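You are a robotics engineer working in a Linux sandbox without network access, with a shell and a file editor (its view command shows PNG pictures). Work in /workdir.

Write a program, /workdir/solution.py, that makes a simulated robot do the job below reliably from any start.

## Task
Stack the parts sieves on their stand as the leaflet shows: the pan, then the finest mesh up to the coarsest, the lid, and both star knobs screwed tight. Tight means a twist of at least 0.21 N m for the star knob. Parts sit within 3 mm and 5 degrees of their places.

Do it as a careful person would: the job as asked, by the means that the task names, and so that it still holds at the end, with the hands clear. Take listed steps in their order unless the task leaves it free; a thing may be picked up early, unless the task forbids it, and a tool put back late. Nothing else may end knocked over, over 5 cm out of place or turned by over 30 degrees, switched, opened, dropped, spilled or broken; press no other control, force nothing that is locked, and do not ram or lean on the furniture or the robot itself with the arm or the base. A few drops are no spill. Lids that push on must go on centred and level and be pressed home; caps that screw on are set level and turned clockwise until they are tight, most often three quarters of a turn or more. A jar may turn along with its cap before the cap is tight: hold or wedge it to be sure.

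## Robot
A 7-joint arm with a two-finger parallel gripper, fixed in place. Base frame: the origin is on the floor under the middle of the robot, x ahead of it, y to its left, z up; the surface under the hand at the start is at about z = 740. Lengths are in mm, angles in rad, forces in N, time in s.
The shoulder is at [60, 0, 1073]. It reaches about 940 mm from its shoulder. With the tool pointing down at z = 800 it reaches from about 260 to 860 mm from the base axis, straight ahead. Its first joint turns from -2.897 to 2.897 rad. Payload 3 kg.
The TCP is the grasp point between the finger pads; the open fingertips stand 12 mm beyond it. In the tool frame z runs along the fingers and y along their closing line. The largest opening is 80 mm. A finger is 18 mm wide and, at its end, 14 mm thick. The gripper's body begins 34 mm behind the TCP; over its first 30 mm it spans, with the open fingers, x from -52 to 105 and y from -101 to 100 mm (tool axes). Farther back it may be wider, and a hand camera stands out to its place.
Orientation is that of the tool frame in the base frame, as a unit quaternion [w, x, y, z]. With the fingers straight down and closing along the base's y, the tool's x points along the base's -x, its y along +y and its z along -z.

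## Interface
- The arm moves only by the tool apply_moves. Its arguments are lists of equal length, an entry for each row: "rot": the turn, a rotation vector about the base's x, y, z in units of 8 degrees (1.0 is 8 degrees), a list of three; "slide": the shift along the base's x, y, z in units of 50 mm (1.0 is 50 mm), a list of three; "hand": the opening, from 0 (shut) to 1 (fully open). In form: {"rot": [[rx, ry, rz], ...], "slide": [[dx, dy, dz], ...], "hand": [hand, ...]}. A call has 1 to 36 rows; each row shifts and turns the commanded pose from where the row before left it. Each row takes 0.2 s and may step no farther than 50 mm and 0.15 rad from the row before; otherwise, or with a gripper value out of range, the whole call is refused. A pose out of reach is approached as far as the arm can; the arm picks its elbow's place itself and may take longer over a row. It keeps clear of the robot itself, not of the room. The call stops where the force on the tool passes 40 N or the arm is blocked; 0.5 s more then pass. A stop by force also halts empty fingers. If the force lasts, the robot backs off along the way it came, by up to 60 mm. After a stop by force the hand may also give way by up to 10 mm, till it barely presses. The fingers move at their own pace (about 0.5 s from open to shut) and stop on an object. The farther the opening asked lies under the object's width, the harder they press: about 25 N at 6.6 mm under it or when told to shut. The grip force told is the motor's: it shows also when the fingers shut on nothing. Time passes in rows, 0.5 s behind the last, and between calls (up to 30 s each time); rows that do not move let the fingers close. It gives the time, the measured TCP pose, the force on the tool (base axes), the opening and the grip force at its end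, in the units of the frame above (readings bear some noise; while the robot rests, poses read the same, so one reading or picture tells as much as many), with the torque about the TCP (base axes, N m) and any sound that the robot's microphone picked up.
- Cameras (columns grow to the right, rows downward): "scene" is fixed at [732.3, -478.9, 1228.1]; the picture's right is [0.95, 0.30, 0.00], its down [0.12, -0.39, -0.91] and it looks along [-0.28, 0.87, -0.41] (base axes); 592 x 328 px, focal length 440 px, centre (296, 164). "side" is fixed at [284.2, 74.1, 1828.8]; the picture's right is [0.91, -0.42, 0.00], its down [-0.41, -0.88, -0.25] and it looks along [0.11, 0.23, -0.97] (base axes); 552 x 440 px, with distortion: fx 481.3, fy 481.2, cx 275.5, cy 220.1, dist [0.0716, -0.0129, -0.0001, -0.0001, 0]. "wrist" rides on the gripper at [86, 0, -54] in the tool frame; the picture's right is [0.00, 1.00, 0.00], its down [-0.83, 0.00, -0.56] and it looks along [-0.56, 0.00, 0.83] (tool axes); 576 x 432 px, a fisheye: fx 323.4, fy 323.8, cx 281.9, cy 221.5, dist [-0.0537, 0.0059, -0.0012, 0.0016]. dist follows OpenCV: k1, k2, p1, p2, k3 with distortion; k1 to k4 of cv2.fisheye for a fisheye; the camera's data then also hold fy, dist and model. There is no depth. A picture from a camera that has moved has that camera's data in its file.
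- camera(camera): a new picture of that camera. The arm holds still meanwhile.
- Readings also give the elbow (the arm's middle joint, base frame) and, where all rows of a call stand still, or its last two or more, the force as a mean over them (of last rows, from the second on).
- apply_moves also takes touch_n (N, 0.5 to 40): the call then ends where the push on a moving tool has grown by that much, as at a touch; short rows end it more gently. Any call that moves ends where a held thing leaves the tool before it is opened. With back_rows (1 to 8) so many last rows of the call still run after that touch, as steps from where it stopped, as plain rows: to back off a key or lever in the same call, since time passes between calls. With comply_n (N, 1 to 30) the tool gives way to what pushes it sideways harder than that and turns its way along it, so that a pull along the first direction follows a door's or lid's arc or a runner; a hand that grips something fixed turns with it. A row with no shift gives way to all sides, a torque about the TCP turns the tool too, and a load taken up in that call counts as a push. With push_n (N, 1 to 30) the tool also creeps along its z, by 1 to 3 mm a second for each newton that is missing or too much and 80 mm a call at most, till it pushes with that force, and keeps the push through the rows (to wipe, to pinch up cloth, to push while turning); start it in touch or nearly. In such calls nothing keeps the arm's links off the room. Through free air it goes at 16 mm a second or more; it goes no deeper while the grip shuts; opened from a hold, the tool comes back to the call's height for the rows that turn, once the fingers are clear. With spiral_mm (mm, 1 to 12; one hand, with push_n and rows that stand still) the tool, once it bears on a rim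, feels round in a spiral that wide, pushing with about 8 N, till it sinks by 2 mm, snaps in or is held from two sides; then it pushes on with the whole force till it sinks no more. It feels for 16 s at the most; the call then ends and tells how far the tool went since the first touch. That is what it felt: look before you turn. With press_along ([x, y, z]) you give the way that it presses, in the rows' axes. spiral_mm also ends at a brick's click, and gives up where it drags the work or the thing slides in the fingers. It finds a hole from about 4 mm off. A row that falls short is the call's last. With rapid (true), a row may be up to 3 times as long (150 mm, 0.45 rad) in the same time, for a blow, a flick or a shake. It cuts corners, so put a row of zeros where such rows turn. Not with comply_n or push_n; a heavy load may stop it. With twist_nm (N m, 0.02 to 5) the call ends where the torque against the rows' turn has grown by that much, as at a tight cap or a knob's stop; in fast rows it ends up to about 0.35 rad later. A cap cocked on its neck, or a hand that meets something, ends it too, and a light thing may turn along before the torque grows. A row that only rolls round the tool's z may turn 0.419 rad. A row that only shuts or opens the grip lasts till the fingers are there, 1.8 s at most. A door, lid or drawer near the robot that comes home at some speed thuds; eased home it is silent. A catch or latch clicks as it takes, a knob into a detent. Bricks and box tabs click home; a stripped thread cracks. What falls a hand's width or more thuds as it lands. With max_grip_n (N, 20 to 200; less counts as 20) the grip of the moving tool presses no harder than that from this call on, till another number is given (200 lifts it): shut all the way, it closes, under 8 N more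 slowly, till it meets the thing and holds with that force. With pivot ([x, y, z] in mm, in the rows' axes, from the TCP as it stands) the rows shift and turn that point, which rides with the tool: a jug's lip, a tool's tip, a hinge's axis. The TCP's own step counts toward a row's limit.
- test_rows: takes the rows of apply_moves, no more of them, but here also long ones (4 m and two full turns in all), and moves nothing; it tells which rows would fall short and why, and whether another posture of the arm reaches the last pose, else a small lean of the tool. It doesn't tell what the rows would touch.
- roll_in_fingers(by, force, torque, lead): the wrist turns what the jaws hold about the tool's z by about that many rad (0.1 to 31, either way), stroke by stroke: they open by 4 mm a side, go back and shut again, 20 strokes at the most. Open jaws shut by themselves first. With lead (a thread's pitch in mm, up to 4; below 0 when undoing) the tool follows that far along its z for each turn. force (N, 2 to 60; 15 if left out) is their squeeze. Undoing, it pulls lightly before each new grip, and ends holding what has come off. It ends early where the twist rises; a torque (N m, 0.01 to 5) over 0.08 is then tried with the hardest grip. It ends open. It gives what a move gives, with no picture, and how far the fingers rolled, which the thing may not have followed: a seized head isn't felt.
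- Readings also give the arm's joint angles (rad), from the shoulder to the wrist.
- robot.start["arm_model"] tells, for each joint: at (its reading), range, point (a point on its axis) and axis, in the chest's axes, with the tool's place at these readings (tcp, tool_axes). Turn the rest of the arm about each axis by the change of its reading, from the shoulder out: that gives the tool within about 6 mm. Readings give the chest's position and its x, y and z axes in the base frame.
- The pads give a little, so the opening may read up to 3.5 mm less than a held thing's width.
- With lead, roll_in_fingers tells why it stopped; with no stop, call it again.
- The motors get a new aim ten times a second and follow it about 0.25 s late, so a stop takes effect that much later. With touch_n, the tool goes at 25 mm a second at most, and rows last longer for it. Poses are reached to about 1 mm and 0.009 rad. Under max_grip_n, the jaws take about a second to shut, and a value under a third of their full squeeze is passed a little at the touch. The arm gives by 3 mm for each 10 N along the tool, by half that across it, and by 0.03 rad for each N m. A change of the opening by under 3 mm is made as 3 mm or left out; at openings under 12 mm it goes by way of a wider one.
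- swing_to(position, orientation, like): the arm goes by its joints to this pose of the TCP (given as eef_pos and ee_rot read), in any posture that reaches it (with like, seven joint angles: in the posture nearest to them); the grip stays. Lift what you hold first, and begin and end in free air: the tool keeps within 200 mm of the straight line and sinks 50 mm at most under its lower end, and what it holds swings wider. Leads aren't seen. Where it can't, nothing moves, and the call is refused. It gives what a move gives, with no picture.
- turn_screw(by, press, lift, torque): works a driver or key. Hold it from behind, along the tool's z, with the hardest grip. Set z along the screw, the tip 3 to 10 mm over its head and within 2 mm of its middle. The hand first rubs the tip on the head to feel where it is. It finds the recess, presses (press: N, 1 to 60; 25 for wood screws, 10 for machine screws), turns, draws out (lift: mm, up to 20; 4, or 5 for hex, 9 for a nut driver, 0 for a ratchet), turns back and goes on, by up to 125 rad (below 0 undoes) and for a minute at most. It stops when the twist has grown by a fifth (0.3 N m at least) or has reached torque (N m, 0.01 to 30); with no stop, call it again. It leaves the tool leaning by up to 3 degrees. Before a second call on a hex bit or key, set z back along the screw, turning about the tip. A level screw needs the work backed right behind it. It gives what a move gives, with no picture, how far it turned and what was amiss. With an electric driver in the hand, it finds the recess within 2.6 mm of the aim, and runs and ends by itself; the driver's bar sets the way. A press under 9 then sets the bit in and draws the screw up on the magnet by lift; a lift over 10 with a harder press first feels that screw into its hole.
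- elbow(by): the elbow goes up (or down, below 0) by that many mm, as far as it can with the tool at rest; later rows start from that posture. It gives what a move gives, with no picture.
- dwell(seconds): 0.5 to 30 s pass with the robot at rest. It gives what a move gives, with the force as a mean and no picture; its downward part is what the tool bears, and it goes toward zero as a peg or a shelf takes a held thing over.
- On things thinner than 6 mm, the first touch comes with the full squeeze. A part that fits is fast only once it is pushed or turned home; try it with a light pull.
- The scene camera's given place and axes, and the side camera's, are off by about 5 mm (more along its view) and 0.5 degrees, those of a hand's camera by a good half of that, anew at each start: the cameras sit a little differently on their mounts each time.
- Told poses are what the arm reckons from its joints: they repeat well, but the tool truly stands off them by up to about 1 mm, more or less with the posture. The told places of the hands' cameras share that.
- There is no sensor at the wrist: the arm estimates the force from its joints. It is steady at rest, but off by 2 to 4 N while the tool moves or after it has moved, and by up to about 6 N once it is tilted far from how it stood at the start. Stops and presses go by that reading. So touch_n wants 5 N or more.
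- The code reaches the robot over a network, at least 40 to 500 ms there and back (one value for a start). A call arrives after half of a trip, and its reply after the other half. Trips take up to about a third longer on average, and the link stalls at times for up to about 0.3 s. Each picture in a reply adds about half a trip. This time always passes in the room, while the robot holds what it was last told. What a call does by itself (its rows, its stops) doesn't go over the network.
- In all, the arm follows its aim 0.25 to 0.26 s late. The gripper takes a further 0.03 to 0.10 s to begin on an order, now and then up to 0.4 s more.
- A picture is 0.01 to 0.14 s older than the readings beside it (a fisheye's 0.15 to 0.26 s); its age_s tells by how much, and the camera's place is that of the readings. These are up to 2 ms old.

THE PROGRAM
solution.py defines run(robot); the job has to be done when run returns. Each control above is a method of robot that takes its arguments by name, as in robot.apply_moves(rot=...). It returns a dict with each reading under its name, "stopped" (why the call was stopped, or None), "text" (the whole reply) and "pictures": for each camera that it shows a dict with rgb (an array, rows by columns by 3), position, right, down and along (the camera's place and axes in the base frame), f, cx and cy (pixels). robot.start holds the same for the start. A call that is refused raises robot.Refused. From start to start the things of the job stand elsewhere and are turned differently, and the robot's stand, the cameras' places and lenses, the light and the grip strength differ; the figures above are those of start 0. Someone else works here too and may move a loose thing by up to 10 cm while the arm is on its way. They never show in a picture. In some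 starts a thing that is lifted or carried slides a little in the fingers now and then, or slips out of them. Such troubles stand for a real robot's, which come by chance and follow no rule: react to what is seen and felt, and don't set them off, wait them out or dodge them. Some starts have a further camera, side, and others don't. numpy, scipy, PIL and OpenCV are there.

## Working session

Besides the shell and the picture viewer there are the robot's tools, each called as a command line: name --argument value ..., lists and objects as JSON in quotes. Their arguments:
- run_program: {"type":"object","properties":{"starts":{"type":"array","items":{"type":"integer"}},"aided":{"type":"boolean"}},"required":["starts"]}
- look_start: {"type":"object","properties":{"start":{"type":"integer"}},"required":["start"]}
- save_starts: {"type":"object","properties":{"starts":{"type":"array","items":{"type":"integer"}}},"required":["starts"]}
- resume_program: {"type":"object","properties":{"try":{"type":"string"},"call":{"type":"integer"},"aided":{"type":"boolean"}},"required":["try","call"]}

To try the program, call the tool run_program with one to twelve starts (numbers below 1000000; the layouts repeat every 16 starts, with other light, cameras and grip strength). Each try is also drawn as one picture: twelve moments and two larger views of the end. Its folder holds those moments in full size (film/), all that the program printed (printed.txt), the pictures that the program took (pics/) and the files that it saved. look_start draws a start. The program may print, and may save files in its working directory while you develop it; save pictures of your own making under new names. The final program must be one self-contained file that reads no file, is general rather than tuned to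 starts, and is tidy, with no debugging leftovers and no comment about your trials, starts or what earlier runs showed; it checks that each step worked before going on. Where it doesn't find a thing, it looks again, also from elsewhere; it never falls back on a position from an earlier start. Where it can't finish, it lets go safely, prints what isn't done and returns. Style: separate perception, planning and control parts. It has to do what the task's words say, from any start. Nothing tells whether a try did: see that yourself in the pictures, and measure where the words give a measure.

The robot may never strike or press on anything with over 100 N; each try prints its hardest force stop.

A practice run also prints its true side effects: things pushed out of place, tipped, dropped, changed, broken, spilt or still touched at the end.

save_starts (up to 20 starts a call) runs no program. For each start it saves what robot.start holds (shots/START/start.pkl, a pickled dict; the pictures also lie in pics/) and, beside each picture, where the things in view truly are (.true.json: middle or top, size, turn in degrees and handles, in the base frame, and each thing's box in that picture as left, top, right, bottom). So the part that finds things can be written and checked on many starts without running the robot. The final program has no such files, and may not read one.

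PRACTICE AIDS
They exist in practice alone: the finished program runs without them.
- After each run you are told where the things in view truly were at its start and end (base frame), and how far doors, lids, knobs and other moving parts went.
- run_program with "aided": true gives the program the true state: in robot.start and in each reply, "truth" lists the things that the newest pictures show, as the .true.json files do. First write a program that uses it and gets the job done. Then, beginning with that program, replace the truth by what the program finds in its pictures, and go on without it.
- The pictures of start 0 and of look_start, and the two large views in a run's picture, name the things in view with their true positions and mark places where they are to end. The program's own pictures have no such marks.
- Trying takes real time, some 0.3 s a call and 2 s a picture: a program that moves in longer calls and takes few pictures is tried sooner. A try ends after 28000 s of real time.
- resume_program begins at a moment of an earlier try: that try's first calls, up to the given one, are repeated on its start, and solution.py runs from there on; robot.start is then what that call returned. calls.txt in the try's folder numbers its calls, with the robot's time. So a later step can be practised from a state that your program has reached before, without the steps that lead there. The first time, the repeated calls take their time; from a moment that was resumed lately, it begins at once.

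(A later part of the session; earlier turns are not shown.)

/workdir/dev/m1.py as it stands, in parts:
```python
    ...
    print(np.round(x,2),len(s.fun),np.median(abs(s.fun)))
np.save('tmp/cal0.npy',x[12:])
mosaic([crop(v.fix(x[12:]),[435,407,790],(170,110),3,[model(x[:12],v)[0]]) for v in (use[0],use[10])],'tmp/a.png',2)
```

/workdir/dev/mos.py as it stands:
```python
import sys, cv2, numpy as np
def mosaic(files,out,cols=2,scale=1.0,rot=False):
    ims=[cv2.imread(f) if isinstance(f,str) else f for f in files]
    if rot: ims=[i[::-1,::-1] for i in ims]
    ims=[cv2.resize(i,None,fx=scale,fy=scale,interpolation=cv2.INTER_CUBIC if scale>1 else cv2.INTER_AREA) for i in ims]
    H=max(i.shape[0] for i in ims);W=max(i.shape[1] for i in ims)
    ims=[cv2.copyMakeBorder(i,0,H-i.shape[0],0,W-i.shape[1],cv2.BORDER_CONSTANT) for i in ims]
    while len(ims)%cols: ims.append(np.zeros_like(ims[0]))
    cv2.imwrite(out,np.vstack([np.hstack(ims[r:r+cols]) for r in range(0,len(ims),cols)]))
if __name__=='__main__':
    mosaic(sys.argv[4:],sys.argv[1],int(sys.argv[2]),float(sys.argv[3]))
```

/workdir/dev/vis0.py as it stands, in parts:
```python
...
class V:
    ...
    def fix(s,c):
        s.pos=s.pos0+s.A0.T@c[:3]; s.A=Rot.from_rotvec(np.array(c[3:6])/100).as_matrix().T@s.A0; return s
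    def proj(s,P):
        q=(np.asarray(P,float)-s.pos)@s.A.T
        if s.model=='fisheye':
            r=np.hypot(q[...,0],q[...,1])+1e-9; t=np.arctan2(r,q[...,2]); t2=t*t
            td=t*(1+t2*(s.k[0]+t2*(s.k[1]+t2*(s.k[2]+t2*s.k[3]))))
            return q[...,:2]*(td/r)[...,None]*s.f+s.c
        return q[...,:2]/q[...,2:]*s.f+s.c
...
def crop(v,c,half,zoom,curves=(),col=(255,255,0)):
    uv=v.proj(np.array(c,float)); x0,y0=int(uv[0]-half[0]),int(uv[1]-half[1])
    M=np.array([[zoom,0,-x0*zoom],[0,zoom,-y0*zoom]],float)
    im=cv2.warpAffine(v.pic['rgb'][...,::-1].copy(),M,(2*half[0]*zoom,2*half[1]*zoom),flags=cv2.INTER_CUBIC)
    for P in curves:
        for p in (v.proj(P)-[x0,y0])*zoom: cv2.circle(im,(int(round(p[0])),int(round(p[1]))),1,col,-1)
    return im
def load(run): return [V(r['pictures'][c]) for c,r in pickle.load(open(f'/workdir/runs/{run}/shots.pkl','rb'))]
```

```bash
cd /workdir; cat runs/015_start0/printed.txt | cut -c1-200
```

```text
go [380.2 461.6 969.3] -> [380.2, 461.2, 969.2] yaw 105.5 tilt 0.33 1.19 F [1.3, 0.0, 0.9] M [-0.08, 0.08, -0.05] gap 42.4 0.0 t 599.8  
go [380.2 461.6 969.3] -> [380.1, 461.8, 969.2] yaw 84.9 tilt -0.01 -0.16 F [1.7, 1.1, -1.5] M [-0.05, 0.0, 0.01] gap 42.4 0.1 t 601.0  
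go [489.3 351.7 970. ] -> [489.6, 351.2, 970.2] yaw 84.9 tilt 0.08 0.08 F [0.7, 1.2, 0.5] M [-0.16, 0.06, 0.0] gap 42.4 0.0 t 602.5  
go [489.3 351.7 918. ] -> [489.1, 351.2, 917.5] yaw 84.8 tilt 0.16 -0.01 F [-0.4, -0.8, 0.6] M [-0.03, 0.02, 0.11] gap 42.4 0.0 t 604.5  
go [489.3 351.7 918. ] -> [488.6, 351.1, 917.6] yaw 84.8 tilt 0.00 0.00 F [-1.6, -1.0, 0.1] M [0.03, 0.14, 0.13] gap 28.6 25.3 t 606.1  
   TRUTH blue sieve lid [434.0, 407.0, 904.0] -46.0 0 [881.0, 926.0]
   TRUTH star knob [380.0, 461.0, 910.0] 70.0 0 [901.0, 919.0]
   TRUTH star knob [489.0, 352.0, 911.0] -35.0 0 [902.0, 920.0]
   TRUTH sieve stand [435.0, 406.0, 825.0] -45.0 0 [740.0, 909.0]
first 0 yaw 79.1 [-0.02, 0.12, 0.09] [-2.2, -2.2, 1.3] 28.6 24.7 None
first 1 yaw 72.9 [0.0, 0.18, 0.02] [-2.4, -1.7, -1.3] 28.6 24.8 None
first 2 yaw 67.2 [-0.1, -0.12, 0.05] [-3.8, -1.5, 2.3] 28.6 24.6 None
   TRUTH blue sieve lid [434.0, 407.0, 904.0] -46.0 0 [881.0, 926.0]
   TRUTH star knob [380.0, 461.0, 910.0] 70.0 0 [901.0, 919.0]
   TRUTH star knob [489.0, 352.0, 911.0] -53.0 0 [902.0, 920.0]
   TRUTH sieve stand [435.0, 406.0, 825.0] -45.0 0 [740.0, 909.0]
first 3 yaw 60.9 [0.15, 0.07, 0.05] [-4.1, -1.9, 0.8] 28.6 25.0 None
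first 4 yaw 55.2 [0.04, -0.04, 0.05] [-4.3, -1.0, 1.7] 28.6 24.4 None
first 5 yaw 49.0 [0.14, 0.13, 0.14] [-2.6, -2.3, 1.8] 28.6 25.2 None
   TRUTH blue sieve lid [434.0, 407.0, 904.0] -46.0 0 [882.0, 926.0]
   TRUTH star knob [380.0, 461.0, 910.0] 70.0 0 [901.0, 919.0]
   TRUTH star knob [489.0, 352.0, 911.0] -70.0 0 [902.0, 920.0]
   TRUTH sieve stand [435.0, 406.0, 825.0] -45.0 0 [740.0, 909.0]
first 6 yaw 42.9 [-0.05, -0.09, 0.13] [-5.0, -0.3, 2.7] 28.4 25.1 None
first 7 yaw 37.0 [-0.12, -0.13, 0.19] [-3.2, -1.3, 0.7] 28.4 24.9 None
first 8 yaw 31.1 [0.0, -0.06, 0.13] [-3.5, -1.4, 0.1] 28.4 24.8 None
   TRUTH blue sieve lid [434.0, 407.0, 904.0] -46.0 0 [882.0, 926.0]
   TRUTH star knob [380.0, 461.0, 910.0] 70.0 0 [901.0, 919.0]
   TRUTH star knob [489.0, 352.0, 911.0] -88.0 0 [902.0, 920.0]
   TRUTH sieve stand [435.0, 406.0, 825.0] -45.0 0 [740.0, 909.0]
first 9 yaw 25.0 [0.09, -0.02, 0.08] [-3.7, -0.8, 0.6] 28.4 24.8 None
first 10 yaw 18.8 [0.02, -0.16, 0.19] [-4.5, -1.7, 1.1] 28.4 25.4 None
first 11 yaw 12.9 [-0.07, -0.08, 0.12] [1.5, 1.3, -3.5] 28.4 24.7 None
   TRUTH blue sieve lid [434.0, 407.0, 904.0] -46.0 0 [882.0, 926.0]
   TRUTH star knob [380.0, 461.0, 910.0] 70.0 0 [901.0, 919.0]
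   TRUTH star knob [489.0, 352.0, 911.0] -105.0 0 [902.0, 920.0]
   TRUTH sieve stand [435.0, 406.0, 825.0] -45.0 0 [740.0, 909.0]
first 12 yaw 6.9 [-0.01, -0.13, 0.12] [0.3, -0.7, -4.0] 28.4 25.0 None
first 13 yaw 1.1 [-0.13, -0.03, 0.03] [0.2, 2.6, -3.8] 28.4 24.6 None
first 14 yaw -5.0 [-0.01, 0.08, -0.05] [0.8, -1.2, -0.7] 28.4 25.6 None
   TRUTH blue sieve lid [434.0, 407.0, 904.0] -46.0 0 [882.0, 926.0]
   TRUTH star knob [380.0, 461.0, 910.0] 70.0 0 [901.0, 919.0]
   TRUTH star knob [489.0, 352.0, 911.0] -122.0 0 [902.0, 920.0]
   TRUTH sieve stand [435.0, 406.0, 825.0] -45.0 0 [740.0, 909.0]
first 15 yaw -11.2 [-0.22, -0.22, 0.03] [-1.0, 0.4, -3.0] 28.4 25.3 None
first 16 yaw -17.2 [-0.13, -0.09, 0.05] [-0.8, 0.1, -3.1] 28.4 25.2 None
first 17 yaw -23.0 [-0.09, -0.06, 0.07] [-0.2, 0.0, -3.7] 28.4 24.9 None
   TRUTH blue sieve lid [434.0, 407.0, 904.0] -46.0 0 [882.0, 926.0]
   TRUTH star knob [380.0, 461.0, 910.0] 70.0 0 [901.0, 919.0]
   TRUTH star knob [489.0, 352.0, 911.0] -139.0 0 [901.0, 920.0]
   TRUTH sieve stand [435.0, 406.0, 825.0] -45.0 0 [740.0, 909.0]
first 18 yaw -28.9 [-0.3, 0.06, 0.03] [0.4, 1.7, -3.7] 28.4 25.1 None
first 19 yaw -35.0 [-0.17, -0.28, 0.12] [-0.7, 1.2, -4.8] 28.2 25.0 None
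first 20 yaw -41.1 [-0.01, -0.13, 0.17] [0.9, -0.7, -0.2] 27.6 25.4 None
   TRUTH blue sieve lid [434.0, 407.0, 904.0] -46.0 0 [882.0, 926.0]
   TRUTH star knob [380.0, 461.0, 910.0] 70.0 0 [901.0, 919.0]
   TRUTH star knob [489.0, 352.0, 911.0] -150.0 0 [901.0, 920.0]
   TRUTH sieve stand [435.0, 406.0, 825.0] -45.0 0 [740.0, 909.0]
first 21 yaw -46.9 [-0.14, -0.14, 0.1] [-0.1, 1.4, -0.5] 27.6 24.9 None
first 22 yaw -53.1 [0.09, 0.09, 0.13] [1.5, -0.8, -1.3] 27.6 24.5 None
first 23 yaw -58.9 [-0.2, -0.21, 0.14] [-1.9, 0.4, 0.4] 27.6 25.4 None
   TRUTH blue sieve lid [434.0, 406.0, 904.0] -46.0 0 [882.0, 925.0]
   TRUTH star knob [380.0, 461.0, 910.0] 70.0 0 [901.0, 919.0]
   TRUTH star knob [489.0, 352.0, 910.0] -168.0 0 [901.0, 920.0]
   TRUTH sieve stand [435.0, 406.0, 825.0] -45.0 0 [740.0, 909.0]
first 24 yaw -65.1 [-0.06, -0.04, 0.29] [0.2, 0.5, 0.7] 27.6 24.5 None
go [489.  350.9 917.8] -> [489.1, 350.9, 917.8] yaw -65.1 tilt 0.16 0.03 F [1.2, -0.5, 0.0] M [0.03, -0.03, 0.12] gap 43.6 0.0 t 640.2  
go [489.  350.9 967.8] -> [489.6, 351.0, 968.4] yaw -65.1 tilt 0.16 0.03 F [1.0, -0.4, -0.6] M [0.09, 0.01, 0.07] gap 43.6 0.0 t 641.8  
   TRUTH blue sieve lid [434.0, 406.0, 904.0] -46.0 0 [882.0, 925.0]
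   TRUTH star knob [380.0, 461.0, 910.0] 70.0 0 [901.0, 919.0]
   TRUTH star knob [489.0, 352.0, 910.0] -174.0 0 [901.0, 920.0]
   TRUTH sieve stand [435.0, 406.0, 825.0] -45.0 0 [740.0, 909.0]
go [489.  350.9 967.8] -> [489.4, 351.2, 968.1] yaw 70.3 tilt 0.13 -0.19 F [0.0, -0.8, 0.6] M [0.09, -0.01, 0.07] gap 43.6 0.0 t 645.9  
go [380.2 461.  970. ] -> [380.6, 461.3, 970.6] yaw 70.0 tilt 0.29 -0.22 F [1.1, 0.2, 0.4] M [-0.05, 0.01, 0.09] gap 43.6 0.0 t 647.5  
go [380.2 461.  917. ] -> [380.5, 461.0, 917.8] yaw 70.0 tilt 0.13 -0.19 F [0.4, 0.6, -0.1] M [-0.05, -0.02, 0.03] gap 43.6 0.1 t 649.5  
go [380.2 461.  917. ] -> [380.4, 461.0, 917.9] yaw 70.0 tilt 0.13 -0.19 F [-0.7, 2.4, 0.2] M [-0.24, 0.03, 0.17] gap 27.6 25.2 t 651.0  
   TRUTH blue sieve lid [434.0, 406.0, 904.0] -46.0 0 [882.0, 925.0]
   TRUTH star knob [380.0, 461.0, 910.0] 70.0 0 [901.0, 919.0]
   TRUTH star knob [489.0, 352.0, 910.0] -174.0 0 [901.0, 920.0]
   TRUTH sieve stand [435.0, 406.0, 825.0] -45.0 0 [740.0, 909.0]
second 0 yaw 67.6 [0.01, 0.15, 0.43] [2.0, 2.2, -0.8] 27.6 24.6 None
second 1 yaw 64.6 [-0.04, 0.02, 0.29] [2.2, 0.4, -0.4] 28.0 24.4 None
second 2 yaw 61.5 [-0.09, -0.17, 0.3] [0.9, -0.4, 0.6] 28.4 25.1 None
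   TRUTH blue sieve lid [434.0, 406.0, 904.0] -46.0 0 [882.0, 925.0]
   TRUTH star knob [380.0, 461.0, 910.0] 69.0 0 [901.0, 919.0]
   TRUTH star knob [489.0, 352.0, 910.0] -174.0 0 [901.0, 920.0]
   TRUTH sieve stand [435.0, 406.0, 825.0] -45.0 0 [740.0, 909.0]
second 3 yaw 58.7 [-0.01, -0.04, 0.42] [-0.2, 0.7, 0.9] 28.4 24.5 None
second 4 yaw 55.3 [-0.19, -0.2, 0.18] [0.7, 0.7, -0.7] 28.8 25.2 None
second 5 yaw 52.5 [-0.02, -0.11, 0.26] [-1.2, 0.3, 1.5] 28.8 25.6 None
   TRUTH blue sieve lid [434.0, 406.0, 904.0] -46.0 0 [882.0, 925.0]
   TRUTH star knob [380.0, 461.0, 910.0] 69.0 0 [901.0, 919.0]
   TRUTH star knob [489.0, 352.0, 910.0] -174.0 0 [901.0, 920.0]
   TRUTH sieve stand [435.0, 406.0, 825.0] -45.0 0 [740.0, 909.0]
second 6 yaw 49.3 [-0.08, -0.16, 0.3] [-0.6, -0.5, 1.5] 28.8 25.0 None
second 7 yaw 46.3 [-0.12, -0.02, 0.14] [0.6, -1.2, 1.3] 28.8 24.8 None
second 8 yaw 43.4 [-0.16, -0.01, 0.11] [-0.6, -0.3, 3.0] 28.6 25.0 None
   TRUTH blue sieve lid [434.0, 406.0, 904.0] -46.0 0 [882.0, 925.0]
   TRUTH star knob [380.0, 461.0, 910.0] 69.0 0 [901.0, 919.0]
   TRUTH star knob [489.0, 352.0, 910.0] -174.0 0 [901.0, 920.0]
   TRUTH sieve stand [435.0, 406.0, 825.0] -45.0 0 [740.0, 909.0]
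second 9 yaw 40.2 [0.02, 0.21, 0.11] [0.9, -0.1, 1.4] 28.4 24.8 None
second 10 yaw 36.9 [0.05, 0.15, 0.12] [1.2, 0.0, -1.3] 28.0 25.1 None
second 11 yaw 34.1 [-0.17, -0.19, 0.07] [0.5, 0.2, -0.4] 27.6 25.5 None
   TRUTH blue sieve lid [434.0, 406.0, 904.0] -46.0 0 [882.0, 925.0]
   TRUTH star knob [380.0, 461.0, 910.0] 69.0 0 [901.0, 919.0]
   TRUTH star knob [489.0, 352.0, 910.0] -174.0 0 [901.0, 920.0]
   TRUTH sieve stand [435.0, 406.0, 825.0] -45.0 0 [740.0, 909.0]
second 12 yaw 31.6 [0.19, -0.21, 0.42] [-1.2, -1.6, 2.1] 27.6 25.0 None
second 13 yaw 28.7 [-0.06, 0.03, 0.55] [0.6, 0.5, 0.1] 27.8 25.5 None
   TRUTH blue sieve lid [434.0, 406.0, 904.0] -46.0 0 [882.0, 925.0]
   TRUTH star knob [380.0, 461.0, 910.0] 68.0 0 [901.0, 919.0]
   TRUTH star knob [489.0, 352.0, 910.0] -174.0 0 [901.0, 920.0]
   TRUTH sieve stand [435.0, 406.0, 825.0] -45.0 0 [740.0, 909.0]
go [380.6 460.9 917.8] -> [380.6, 460.9, 917.8] yaw 28.1 tilt -0.08 -0.14 F [0.3, -0.9, -0.2] M [0.12, -0.02, 0.11] gap 43.8 0.0 t 670.0  
go [380.6 460.9 967.8] -> [380.3, 461.2, 967.9] yaw 28.1 tilt 0.03 -0.11 F [1.1, 0.1, 0.3] M [0.0, 0.06, -0.06] gap 43.8 0.1 t 671.6  
   TRUTH blue sieve lid [434.0, 406.0, 904.0] -46.0 0 [882.0, 925.0]
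   TRUTH star knob [380.0, 461.0, 910.0] 68.0 0 [901.0, 919.0]
   TRUTH star knob [489.0, 352.0, 910.0] -174.0 0 [901.0, 920.0]
   TRUTH sieve stand [435.0, 406.0, 825.0] -45.0 0 [740.0, 909.0]
```

```bash
cd /workdir; ls runs/003_start0/pics/*.png | wc -l; ls runs/004_start0/pics/*.png | wc -l; ls runs/005_start0/pics/*.png | wc -l; f=($(ls runs/003_start0/pics/*.png)); g=($(ls runs/004_start0/pics/*.png)); h=($(ls runs/005_start0/pics/*.png)); python dev/mos.py tmp/a.png 3 1 ${f[0]} ${f[5]} ${f[10]} ${f[12]} ${f[16]} ${f[20]} ; python dev/mos.py tmp/b.png 3 1 ${g[1]} ${g[2]} ${g[3]} ${g[8]} ${g[-2]} ${h[2]}
python - <<'E'
import json,pickle,glob
for n in range(16):
    t=json.load(open(glob.glob(f'shots/{n}/pics/*side.true.json')[0]))
    s=pickle.load(open(f'shots/{n}/start.pkl','rb'))
    t=t if isinstance(t,list) else t.get('things',t)
    print(n,s['eef_pos'],s['chest position'],[(x['name'][:9],[int(c) for c in x['centre']],int(x['yaw'])) for x in t])
E
```

```text
25
40
15
0 [326.1, 389.8, 981.5] [-0.0, -0.1, 1073.1] [('grey catc', [504, 171, 759], -83), ('yellow fi', [103, 611, 759], -41), ('green med', [688, 231, 759], 24), ('red coars', [228, 487, 759], 122), ('blue siev', [284, 665, 761], -53), ('star knob', [453, 554, 749], 59), ('star knob', [671, 96, 749], 30), ('sieve sta', [435, 407, 825], -45), ('leaflet', [703, 588, 873], -30)]
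1 [386.0, 294.0, 1038.8] [0.0, 0.1, 1073.1] [('grey catc', [699, 252, 759], 146), ('yellow fi', [81, 692, 759], -40), ('green med', [584, 139, 759], -167), ('red coars', [236, 489, 759], 28), ('blue siev', [331, 660, 761], -43), ('star knob', [616, 373, 749], -15), ('star knob', [547, 443, 749], 165), ('sieve sta', [435, 407, 825], -45)]
2 [480.2, -70.1, 1016.7] [0.2, -0.1, 1072.9] [('grey catc', [586, 81, 759], 138), ('yellow fi', [152, 616, 759], 10), ('green med', [755, 22, 759], -94), ('red coars', [281, 436, 759], 30), ('blue siev', [407, 620, 761], -32), ('star knob', [643, 177, 749], 30), ('star knob', [419, 226, 749], -59)]
3 [376.0, 307.1, 1020.9] [-0.2, 0.2, 1072.9] [('grey catc', [557, -117, 759], -97), ('yellow fi', [553, 517, 759], 10), ('green med', [576, -346, 759], -126), ('red coars', [560, 304, 759], 4), ('blue siev', [709, 294, 761], -88), ('star knob', [756, -143, 749], -73), ('star knob', [793, 104, 749], -61), ('sieve sta', [645, 80, 825], -90)]
4 [364.0, 394.9, 1025.1] [0.0, 0.0, 1073.1] [('grey catc', [537, 157, 759], -75), ('yellow fi', [86, 590, 759], 161), ('green med', [795, 147, 759], 139), ('red coars', [216, 490, 759], -32), ('blue siev', [355, 710, 761], -108), ('star knob', [698, 308, 749], 159), ('star knob', [612, 296, 749], -96), ('sieve sta', [470, 371, 825], -45), ('leaflet', [678, 569, 873], -45)]
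5 [499.2, -110.2, 1062.8] [0.1, -0.2, 1073.2] [('grey catc', [866, 70, 759], 79), ('yellow fi', [163, 545, 759], -53), ('green med', [705, -40, 759], 106), ('red coars', [366, 262, 759], -50), ('blue siev', [411, 583, 761], -45), ('star knob', [679, 178, 749], 8), ('star knob', [532, 124, 749], 169)]
6 [400.7, 286.1, 1015.8] [-0.0, -0.1, 1073.0] [('grey catc', [664, 242, 759], -140), ('yellow fi', [128, 585, 759], 158), ('green med', [869, 108, 759], -3), ('red coars', [221, 429, 759], -21), ('blue siev', [417, 607, 761], -42), ('star knob', [734, 333, 749], -51), ('star knob', [555, 103, 749], -138), ('sieve sta', [505, 336, 825], -45)]
7 [428.6, -101.1, 1006.7] [-0.1, 0.0, 1073.0] [('grey catc', [535, -215, 759], -82), ('yellow fi', [542, 409, 759], 44), ('green med', [713, -368, 759], -57), ('red coars', [566, 198, 759], 16), ('blue siev', [773, 198, 761], -94), ('star knob', [496, 16, 749], 62), ('star knob', [594, -367, 749], 8), ('sieve sta', [645, -20, 825], -90)]
8 [45.5, 472.0, 1000.9] [-0.0, -0.0, 1072.9] [('grey catc', [359, 232, 759], 15), ('yellow fi', [-106, 692, 759], 178), ('green med', [577, 85, 759], 106), ('red coars', [31, 569, 759], -57), ('blue siev', [130, 794, 761], 70), ('star knob', [413, 441, 749], -147), ('star knob', [491, 370, 749], 77), ('sieve sta', [258, 442, 825], -45)]
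9 [360.3, 373.8, 1072.8] [-0.0, 0.0, 1073.0] [('grey catc', [625, 210, 759], -52), ('yellow fi', [201, 660, 759], 156), ('green med', [779, 128, 759], -65), ('red coars', [347, 510, 759], 40), ('blue siev', [396, 816, 761], 148), ('star knob', [741, 407, 749], 155), ('star knob', [494, 276, 749], 145), ('sieve sta', [541, 442, 825], -45)]
10 [426.4, 36.1, 1075.4] [-0.0, -0.1, 1073.1] [('grey catc', [551, 40, 759], 36), ('yellow fi', [119, 506, 759], 11), ('green med', [775, 47, 759], -49), ('red coars', [268, 340, 759], 27), ('blue siev', [424, 610, 761], -165), ('star knob', [556, 304, 749], -39), ('star knob', [642, -51, 749], 179), ('sieve sta', [470, 230, 825], -45)]
11 [67.7, 465.1, 1083.9] [0.1, 0.2, 1073.1] [('grey catc', [517, 240, 759], -38), ('yellow fi', [33, 660, 759], 132), ('green med', [681, 133, 759], -178), ('red coars', [196, 530, 759], 24), ('blue siev', [288, 668, 761], -52), ('star knob', [665, 294, 749], -156), ('star knob', [568, 423, 749], -148)]
12 [474.8, 103.1, 1029.7] [-0.0, -0.2, 1073.0] [('grey catc', [653, -256, 759], 0), ('yellow fi', [600, 375, 759], 19), ('green med', [549, -461, 759], -164), ('red coars', [543, 105, 759], -176), ('blue siev', [743, 215, 761], -90), ('star knob', [768, -246, 749], 127), ('star knob', [657, -346, 749], 171), ('sieve sta', [645, -70, 825], -90)]
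13 [365.6, 423.6, 1049.4] [-0.1, -0.1, 1073.0] [('grey catc', [597, 191, 759], -92), ('yellow fi', [124, 589, 759], -12), ('green med', [769, 111, 759], -165), ('red coars', [241, 494, 759], 43), ('blue siev', [355, 703, 761], -35), ('star knob', [321, 298, 749], -10), ('star knob', [670, 307, 749], 106), ('sieve sta', [435, 407, 825], -45), ('leaflet', [715, 552, 873], -41)]
14 [48.7, 434.6, 1068.5] [-0.2, -0.2, 1073.1] [('grey catc', [485, 238, 759], 27), ('yellow fi', [53, 791, 759], -11), ('green med', [723, 195, 759], 51), ('red coars', [143, 633, 759], -87), ('blue siev', [297, 731, 761], -32), ('star knob', [667, 458, 749], 41), ('star knob', [572, 398, 749], -12)]
15 [551.4, -34.5, 1011.8] [-0.0, 0.0, 1073.1] [('grey catc', [590, 321, 759], 87), ('yellow fi', [54, 758, 759], 40), ('green med', [672, 112, 759], 68), ('red coars', [165, 544, 759], -30), ('blue siev', [310, 670, 761], -158), ('star knob', [698, 367, 749], 137), ('star knob', [825, 207, 749], 12)]
```

View /workdir/tmp/a.png

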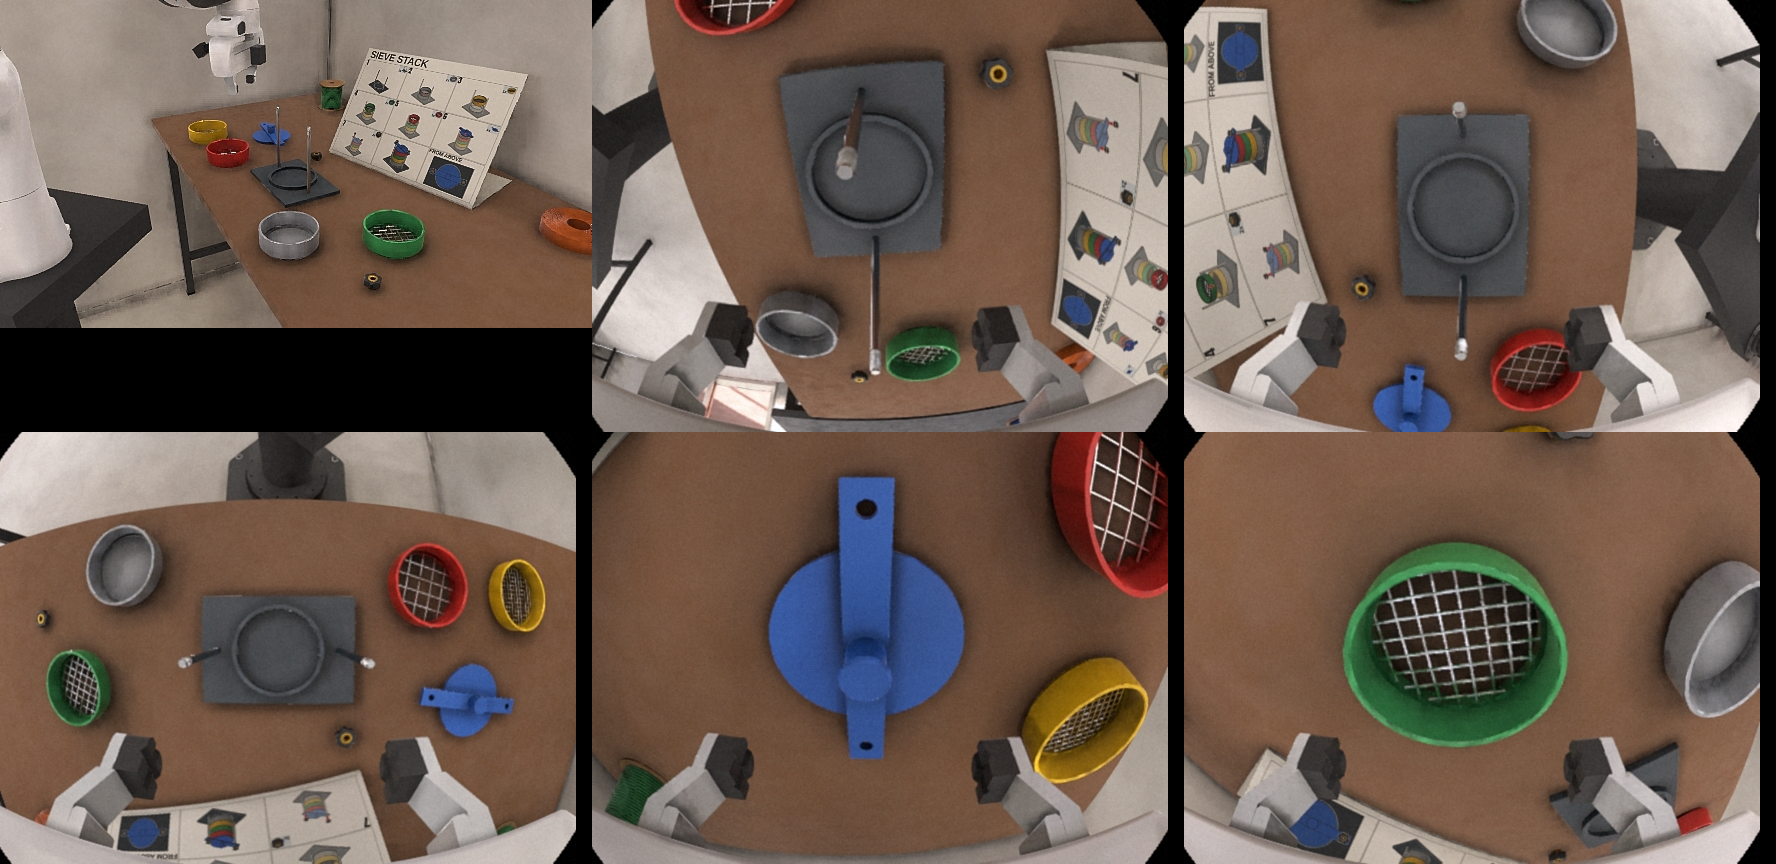

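View /workdir/tmp/b.png

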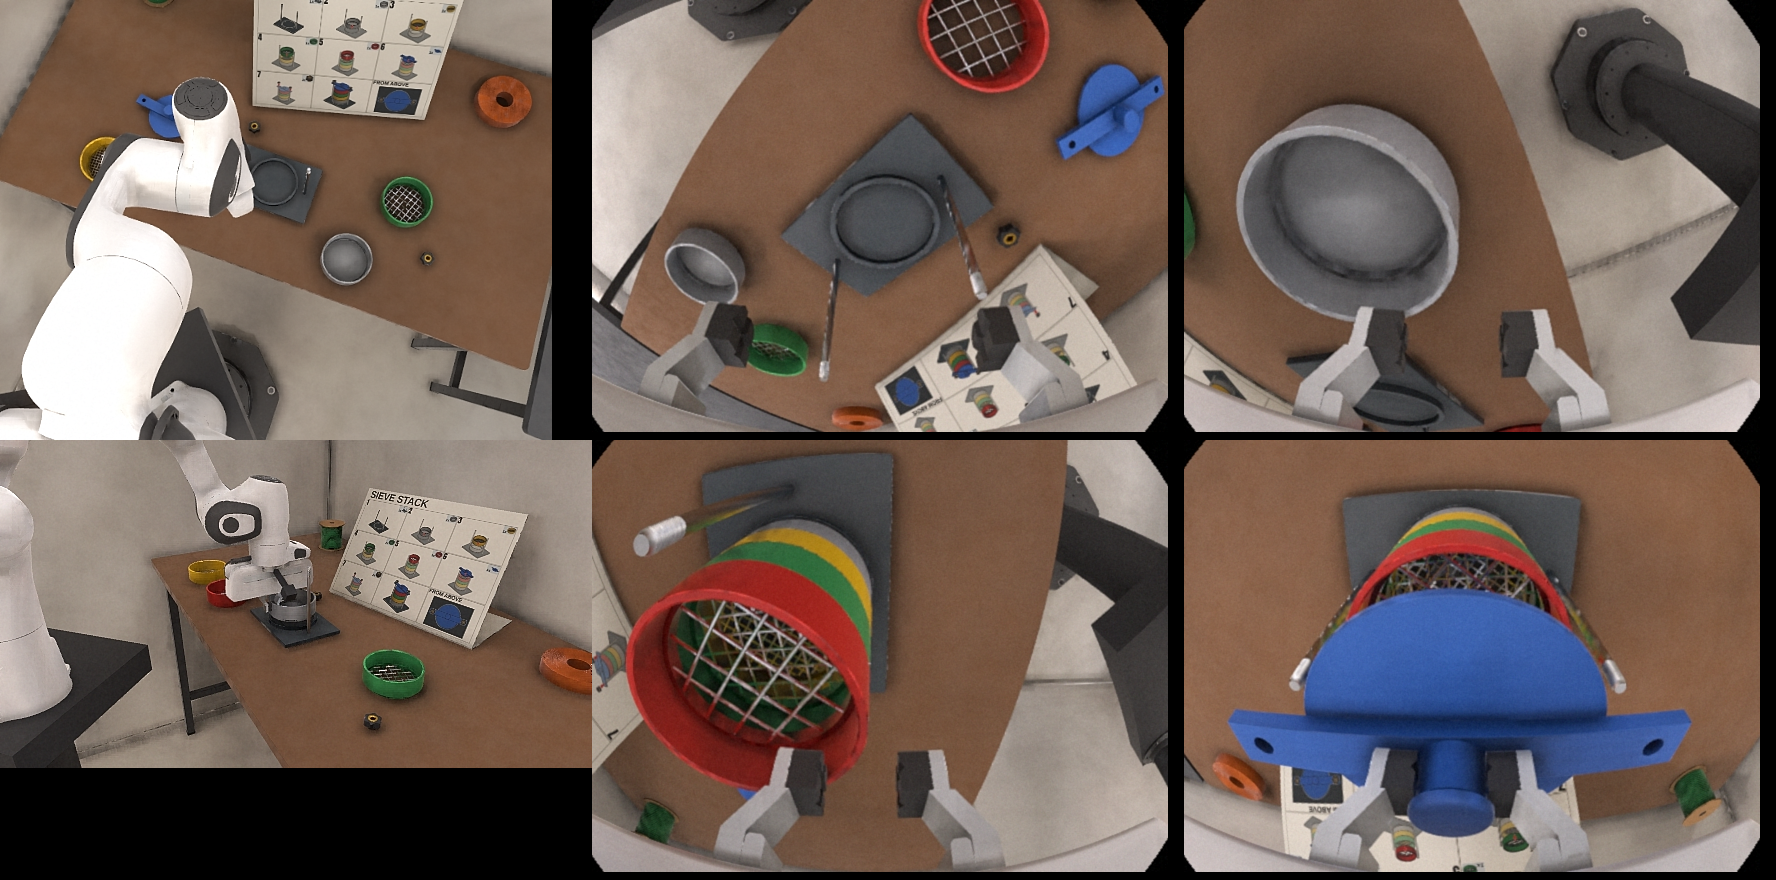

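```bash
cd /workdir; python - <<'E'
import sys,pickle; sys.path.insert(0,'dev')
from vis0 import *; from mos import mosaic
s=pickle.load(open('shots/0/start.pkl','rb'))
print(s['arm_model'])
cal=np.load('tmp/cal0.npy')
ims=[]
for run in ['002_start0','003_start0','005_start0','006_start0','007_start0','008_start0','010_start0','011_start0']:
    try: sh=pickle.load(open(f'runs/{run}/shots.pkl','rb'))
    except Exception as e: print(run,e); continue
    for i,(c,r) in enumerate(sh):
        if c!='wrist': continue
        v=V(r['pictures'][c]).fix(cal)
        for t in r['truth']:
            if t['name']=='star knob':
                d=np.linalg.norm(np.array(t['centre'])-v.pos); uv=v.proj(t['centre'])
                if (d<200 or (t['tilt']>20 and d<400)) and 40<uv[0]<536 and 40<uv[1]<400:
                    h=int(24*323/d); im=crop(v,t['centre'],(h,h),4); im=cv2.resize(im,(220,220)); im=(255*(im/255.)**0.65).astype(np.uint8)
                    cv2.putText(im,f"{run[:3]} {i} t{t['tilt']} d{d:.0f}",(2,12),0,0.45,(255,255,255)); ims.append(im)
print(len(ims)); mosaic(ims[:48],'tmp/a.png',8)
E
```

```text
{'at': [0.96848, -0.10036, 0.00401, 2.43875, 0.00052, 0.80372, 0.97215], 'range': [[-2.86234, 2.86234], [-1.72788, 1.72788], [-2.86234, 2.86234], [0.10472, 3.03687], [-2.86234, 2.86234], [-0.57596, 3.12414], [-3.64774, 2.07694]], 'point': [[60.0, 0.0, 0.0], [60.0, 0.0, 0.0], [42.1, -26.1, 314.4], [88.3, 41.7, 322.7], [276.3, 317.3, 115.4], [276.3, 317.3, 115.4], [325.9, 390.0, 8.4]], 'axis': [[0.0, 0.0, 1.0], [-0.824, 0.5666, 0.0], [-0.0568, -0.0826, 0.995], [-0.8262, 0.5634, -0.0004], [0.4056, 0.5944, -0.6944], [-0.826, 0.5637, 0.0], [-0.0002, -0.0004, -1.0]], 'slides': [False, False, False, False, False, False, False], 'tcp': [325.9, 389.9, -91.6], 'tool_axes': [[-1.0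, 0.0001, 0.0002], [0.0001, 1.0, -0.0004], [-0.0002, -0.0004, -1.0]]}
57
```

View /workdir/tmp/a.png

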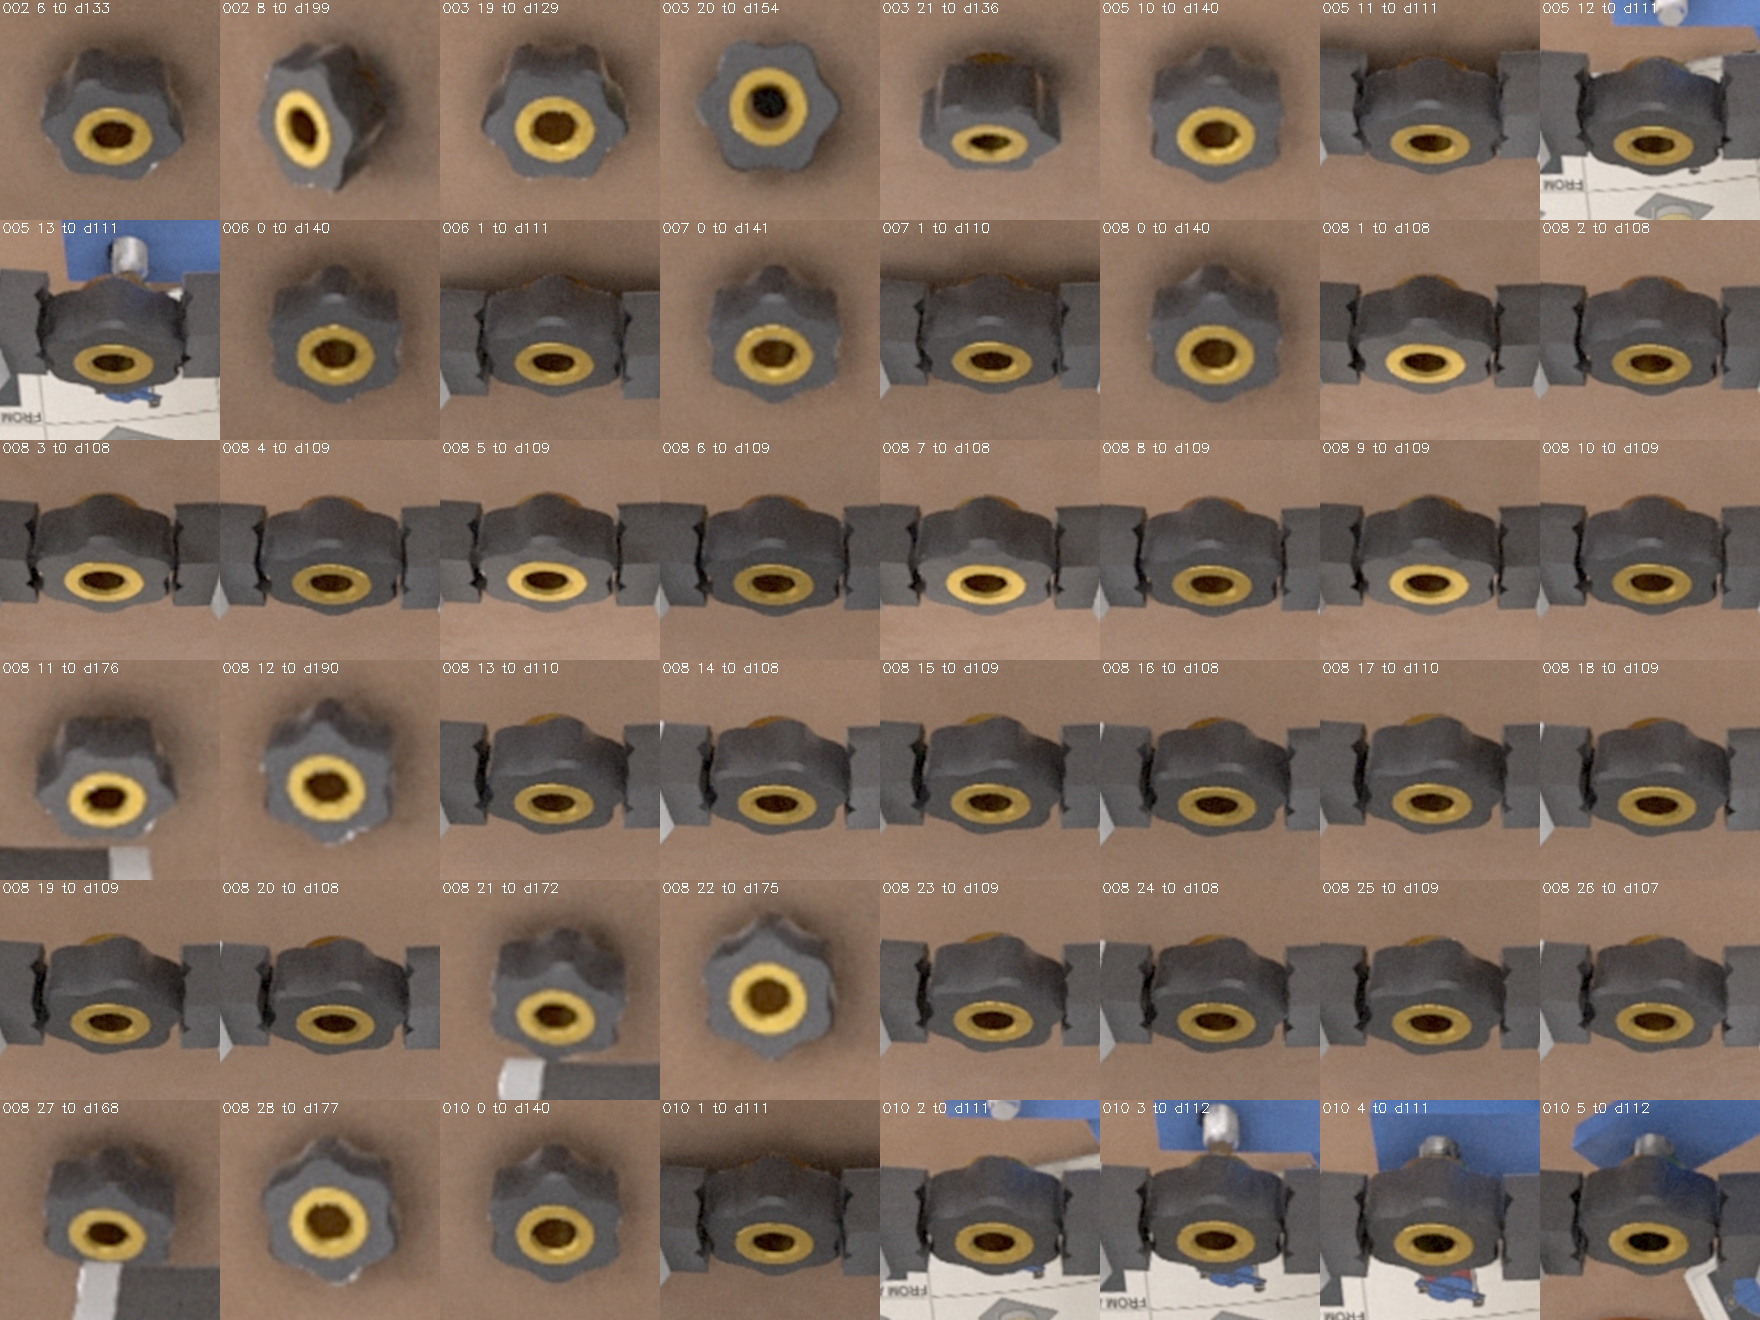

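```bash
cd /workdir; for r in 010 011 012; do echo == $r; grep -v "TRUTH sieve stand" runs/${r}_start0/printed.txt | cut -c1-260 | head -48; done; cat dev/ex8.py | head -40
```

```text
== 010
go [ 670.5   96.  1000. ] -> [671.1, 96.0, 999.7] yaw 29.9 tilt -0.25 0.05 F [1.1, 1.3, 1.2] M [-0.17, 0.1, -0.01] gap 47.6 0.0 t 237.1  
go [670.5  96.  800. ] -> [671.0, 96.9, 800.1] yaw 29.9 tilt -0.22 -0.06 F [-0.7, 1.7, -0.3] M [-0.2, -0.08, 0.12] gap 47.6 0.1 t 239.1  
fine 3 -> [670.1, 95.8, 756.2] yaw 29.9 tilt -0.22 -0.06 F [1.5, 1.1, 0.6] M [-0.13, 0.01, -0.02] gap 47.6 0.0 t 246.6  
go [670.   95.8 756.1] -> [670.1, 95.8, 756.1] yaw 29.9 tilt -0.22 -0.06 F [1.5, 1.1, 0.6] M [-0.11, -0.01, -0.02] gap 27.6 25.0 t 248.0  
   TRUTH star knob [453.0, 554.0, 749.0] 59.0 0 [740.0, 758.0]
   TRUTH star knob [671.0, 96.0, 749.0] 30.0 0 [740.0, 758.0]
go [670.5  96.  960. ] -> [671.0, 95.7, 959.4] yaw 29.9 tilt -0.33 -0.09 F [0.6, 0.0, -1.0] M [-0.01, 0.05, 0.05] gap 27.6 25.5 t 249.7  
go [489.6 351.6 960. ] -> [490.4, 351.5, 960.3] yaw 45.0 tilt 0.00 0.00 F [0.4, 0.8, 0.2] M [-0.11, 0.0, -0.01] gap 27.6 25.0 t 252.1  
go [489.6 351.6 945. ] -> [490.4, 351.3, 945.0] yaw 45.0 tilt 0.00 0.00 F [1.3, -0.2, 1.0] M [0.01, 0.0, -0.02] gap 27.6 25.2 t 253.3  
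   TRUTH star knob [453.0, 554.0, 749.0] 59.0 0 [740.0, 758.0]
   TRUTH star knob [491.0, 352.0, 938.0] 45.0 0 [929.0, 947.0]
fine 3 -> [489.9, 351.9, 931.9] yaw 45.1 tilt 0.00 0.00 F [-0.9, 0.0, -0.7] M [0.12, -0.28, 0.01] gap 27.6 25.1 t 260.5  
   TRUTH star knob [453.0, 554.0, 749.0] 59.0 0 [740.0, 758.0]
   TRUTH star knob [491.0, 353.0, 925.0] 45.0 0 [916.0, 934.0]
go [489.6 351.6 910. ] -> [489.4, 351.4, 924.7] yaw 45.0 tilt 0.04 -0.11 F [0.6, 1.6, 1.0] M [-0.2, -0.1, -0.01] gap 27.6 24.6 t 262.6 stopped in row 6: the force on the tool changed by as much a 
   TRUTH star knob [453.0, 554.0, 749.0] 59.0 0 [740.0, 758.0]
   TRUTH star knob [490.0, 352.0, 917.0] 43.0 0 [908.0, 927.0]
turn -> [489.3, 351.7, 924.6] yaw 4.8 tilt -0.22 -0.24 F [-2.5, -0.8, 4.8] M [-0.01, -0.18, 0.13] gap 27.6 25.3 t 264.4  
   TRUTH star knob [453.0, 554.0, 749.0] 59.0 0 [740.0, 758.0]
   TRUTH star knob [490.0, 352.0, 917.0] 3.0 0 [908.0, 926.0]
turn -> [489.3, 352.1, 924.8] yaw -35.1 tilt -0.25 -0.04 F [0.6, 2.5, 5.4] M [-0.02, 0.23, -0.01] gap 27.6 25.5 t 266.1  
   TRUTH star knob [453.0, 554.0, 749.0] 59.0 0 [740.0, 758.0]
   TRUTH star knob [490.0, 352.0, 917.0] -37.0 0 [908.0, 926.0]
== 011
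roll -> [489.7, 351.6, 923.1] yaw -35.0 tilt -0.44 0.14 F [0.8, 0.2, -0.3] M [-0.02, 0.09, 0.0] gap 42.8 0.1 t 294.2  ['fingers rolled: 6.283', 'strokes: 3']
1.196
   TRUTH star knob [453.0, 554.0, 749.0] 59.0 0 [740.0, 758.0]
   TRUTH star knob [490.0, 352.0, 916.0] -35.0 0 [907.0, 925.0]
clock: 294.2
eef_pos: [489.7, 351.6, 923.1]
ee_rot: [-0.004, 0.301, 0.954, 0.0]
ft_force: [0.8, 0.2, -0.3]
mean force: [0.56, 0.17, -0.17]
moment: [-0.02, 0.09, 0.0]
finger_gap: 42.8
grasp_force: 0.1
joint angles: [1.056, 0.243, -0.375, 2.187, 0.141, 0.737, 1.196]
elbow: [159.9, 116.0, 1361.0]
chest position: [-0.0, -0.1, 1073.1]
chest axes: [[1.0, 0.0, 0.0], [0.0, 1.0, 0.0], [0.0, 0.0, 1.0]]
fingers rolled: 6.283
strokes: 3
roll -> [489.5, 351.6, 922.2] yaw -34.5 tilt -0.12 0.76 F [0.5, -0.3, -1.3] M [-0.01, -0.1, 0.01] gap 42.8 0.0 t 320.4  ['fingers rolled: 6.283', 'strokes: 3']
1.258
   TRUTH star knob [453.0, 554.0, 749.0] 59.0 0 [740.0, 758.0]
   TRUTH star knob [490.0, 352.0, 915.0] -35.0 0 [906.0, 924.0]
roll -> [489.7, 351.4, 921.3] yaw -34.8 tilt 0.17 0.55 F [0.2, 0.4, -0.5] M [-0.01, 0.06, 0.05] gap 42.8 0.0 t 346.9  ['fingers rolled: 6.283', 'strokes: 3']
1.292
   TRUTH star knob [453.0, 554.0, 749.0] 59.0 0 [740.0, 758.0]
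   TRUTH star knob [490.0, 352.0, 913.0] -35.0 0 [904.0, 923.0]
roll -> [489.4, 351.4, 919.6] yaw -35.2 tilt 0.57 0.66 F [0.6, 0.2, 0.9] M [0.0, -0.03, -0.02] gap 42.8 0.2 t 373.9  ['fingers rolled: 6.283', 'strokes: 3']
1.318
   TRUTH star knob [453.0, 554.0, 749.0] 59.0 0 [740.0, 758.0]
   TRUTH star knob [490.0, 352.0, 912.0] -35.0 0 [903.0, 921.0]
roll -> [489.2, 351.5, 917.6] yaw -35.0 tilt 0.83 0.34 F [-0.2, 0.4, -0.2] M [-0.02, -0.15, -0.02] gap 42.8 0.1 t 400.1  ['fingers rolled: 6.283', 'strokes: 3']
1.332
   TRUTH star knob [453.0, 554.0, 749.0] 59.0 0 [740.0, 758.0]
   TRUTH star knob [490.0, 352.0, 911.0] -35.0 0 [902.0, 920.0]
roll -> [489.4, 351.3, 916.1] yaw -35.0 tilt 0.55 -0.17 F [1.6, 1.4, 0.3] M [-0.18, 0.09, 0.02] gap 42.8 0.0 t 427.5  ['fingers rolled: 6.283', 'strokes: 3']
1.339
   TRUTH star knob [453.0, 554.0, 749.0] 59.0 0 [740.0, 758.0]
   TRUTH star knob [489.0, 351.0, 910.0] -35.0 0 [901.0, 919.0]
roll -> [488.8, 351.6, 915.0] yaw -35.0 tilt 0.77 -0.60 F [0.3, 0.1, 0.4] M [0.02, -0.04, 0.03] gap 42.8 0.1 t 454.5  ['fingers rolled: 6.283', 'strokes: 3']
1.356
   TRUTH star knob [453.0, 554.0, 749.0] 59.0 0 [740.0, 758.0]
   TRUTH star knob [489.0, 351.0, 908.0] -35.0 0 [899.0, 918.0]
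roll -> [489.6, 351.2, 915.2] yaw -34.9 tilt 0.63 -1.04 F [0.6, 0.4, 0.5] M [-0.08, 0.04, 0.04] gap 42.8 0.1 t 481.7  ['fingers rolled: 6.283', 'strokes: 3']
1.358
   TRUTH star knob [453.0, 554.0, 749.0] 59.0 0 [740.0, 758.0]
   TRUTH star knob [489.0, 351.0, 907.0] -35.0 0 [898.0, 916.0]
== 012
0 0 before [0.5 0.5] after [ 9.000e-01 -2.000e-01  9.247e+02] [0.5, -0.2, 0.9] 27.6 [([489.0, 352.0, 917.0], 0)]
1 0 before [0.5 0.1] after [ 6.000e-01 -1.000e-01  9.245e+02] [0.5, 0.1, -0.2] 27.6 [([490.0, 352.0, 917.0], 0)]
1.5 0 before [1. 1.] after [1.100e+00 3.000e-01 9.264e+02] [0.1, 2.1, 0.6] 27.6 [([490.0, 351.0, 919.0], 0)]
2 0 before [1.7 0.4] after [1.600e+00 1.000e-01 9.249e+02] [2.5, 3.0, -0.7] 27.6 [([489.0, 352.0, 917.0], 0)]
3 0 before [ 3.7 -0.1] after [3.40e+00 4.00e-01 9.25e+02] [0.6, -1.3, 0.4] 27.6 [([488.0, 350.0, 918.0], 1)]
-1 0 before [-0.4 -0.2] after [-3.00e-01 -3.00e-01  9.26e+02] [1.1, 1.0, -0.7] 27.6 [([491.0, 353.0, 919.0], 1)]
-1.5 0 before [-1.8  0.4] after [-1.60e+00  5.00e-01  9.26e+02] [0.2, -0.8, 1.2] 27.6 [([492.0, 354.0, 919.0], 1)]
-2 0 before [-2.3 -0.6] after [-2.30e+00 -4.00e-01  9.26e+02] [0.2, -0.4, 1.6] 27.6 [([492.0, 355.0, 919.0], 1)]
-3 0 before [-3.1  0.3] after [-3.20e+00  1.00e-01  9.26e+02] [-0.6, 1.2, 0.3] 27.6 [([493.0, 355.0, 919.0], 1)]
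0 1 before [-0.2  1.1] after [-2.000e-01  1.100e+00  9.259e+02] [-1.3, -0.8, 1.1] 27.6 [([491.0, 352.0, 919.0], 1)]
0 1.5 before [-0.3  1.3] after [1.000e-01 1.500e+00 9.259e+02] [1.2, 0.1, 1.4] 27.6 [([492.0, 352.0, 919.0], 1)]
0 2 before [0.2 1.5] after [1.00e-01 1.60e+00 9.26e+02] [0.9, 0.3, 0.5] 27.6 [([492.0, 351.0, 919.0], 1)]
0 3 before [-0.2  3.3] after [-4.000e-01  3.000e+00  9.259e+02] [-0.3, -0.9, 0.5] 27.6 [([493.0, 351.0, 919.0], 1)]
0 -1 before [ 0.5 -0.1] after [ 2.00e-01 -4.00e-01  9.26e+02] [0.6, -0.2, 0.8] 27.6 [([490.0, 353.0, 919.0], 1)]
0 -1.5 before [-0.  -1.3] after [-3.00e-01 -1.70e+00  9.26e+02] [-1.1, 1.3, -0.1] 27.6 [([490.0, 354.0, 919.0], 1)]
0 -2 before [ 0.8 -2.3] after [ 6.000e-01 -2.500e+00  9.259e+02] [-0.5, 1.9, 0.4] 27.6 [([489.0, 354.0, 919.0], 1)]
0 -3 before [-0.5 -2.9] after [-8.000e-01 -2.900e+00  9.261e+02] [0.9, 0.2, 0.8] 27.6 [([489.0, 355.0, 919.0], 1)]
def run(robot):
    a=A(robot,0.0)
    for i in range(8):
        a.last=robot.roll_in_fingers(by=6.28,force=20,torque=0.3,lead=1.25); a.say('roll'); print(a.last['joint angles'][6]); a.shot(); a.tell('knob')
        if i==0: print(a.last['text'])
    a.save()
```

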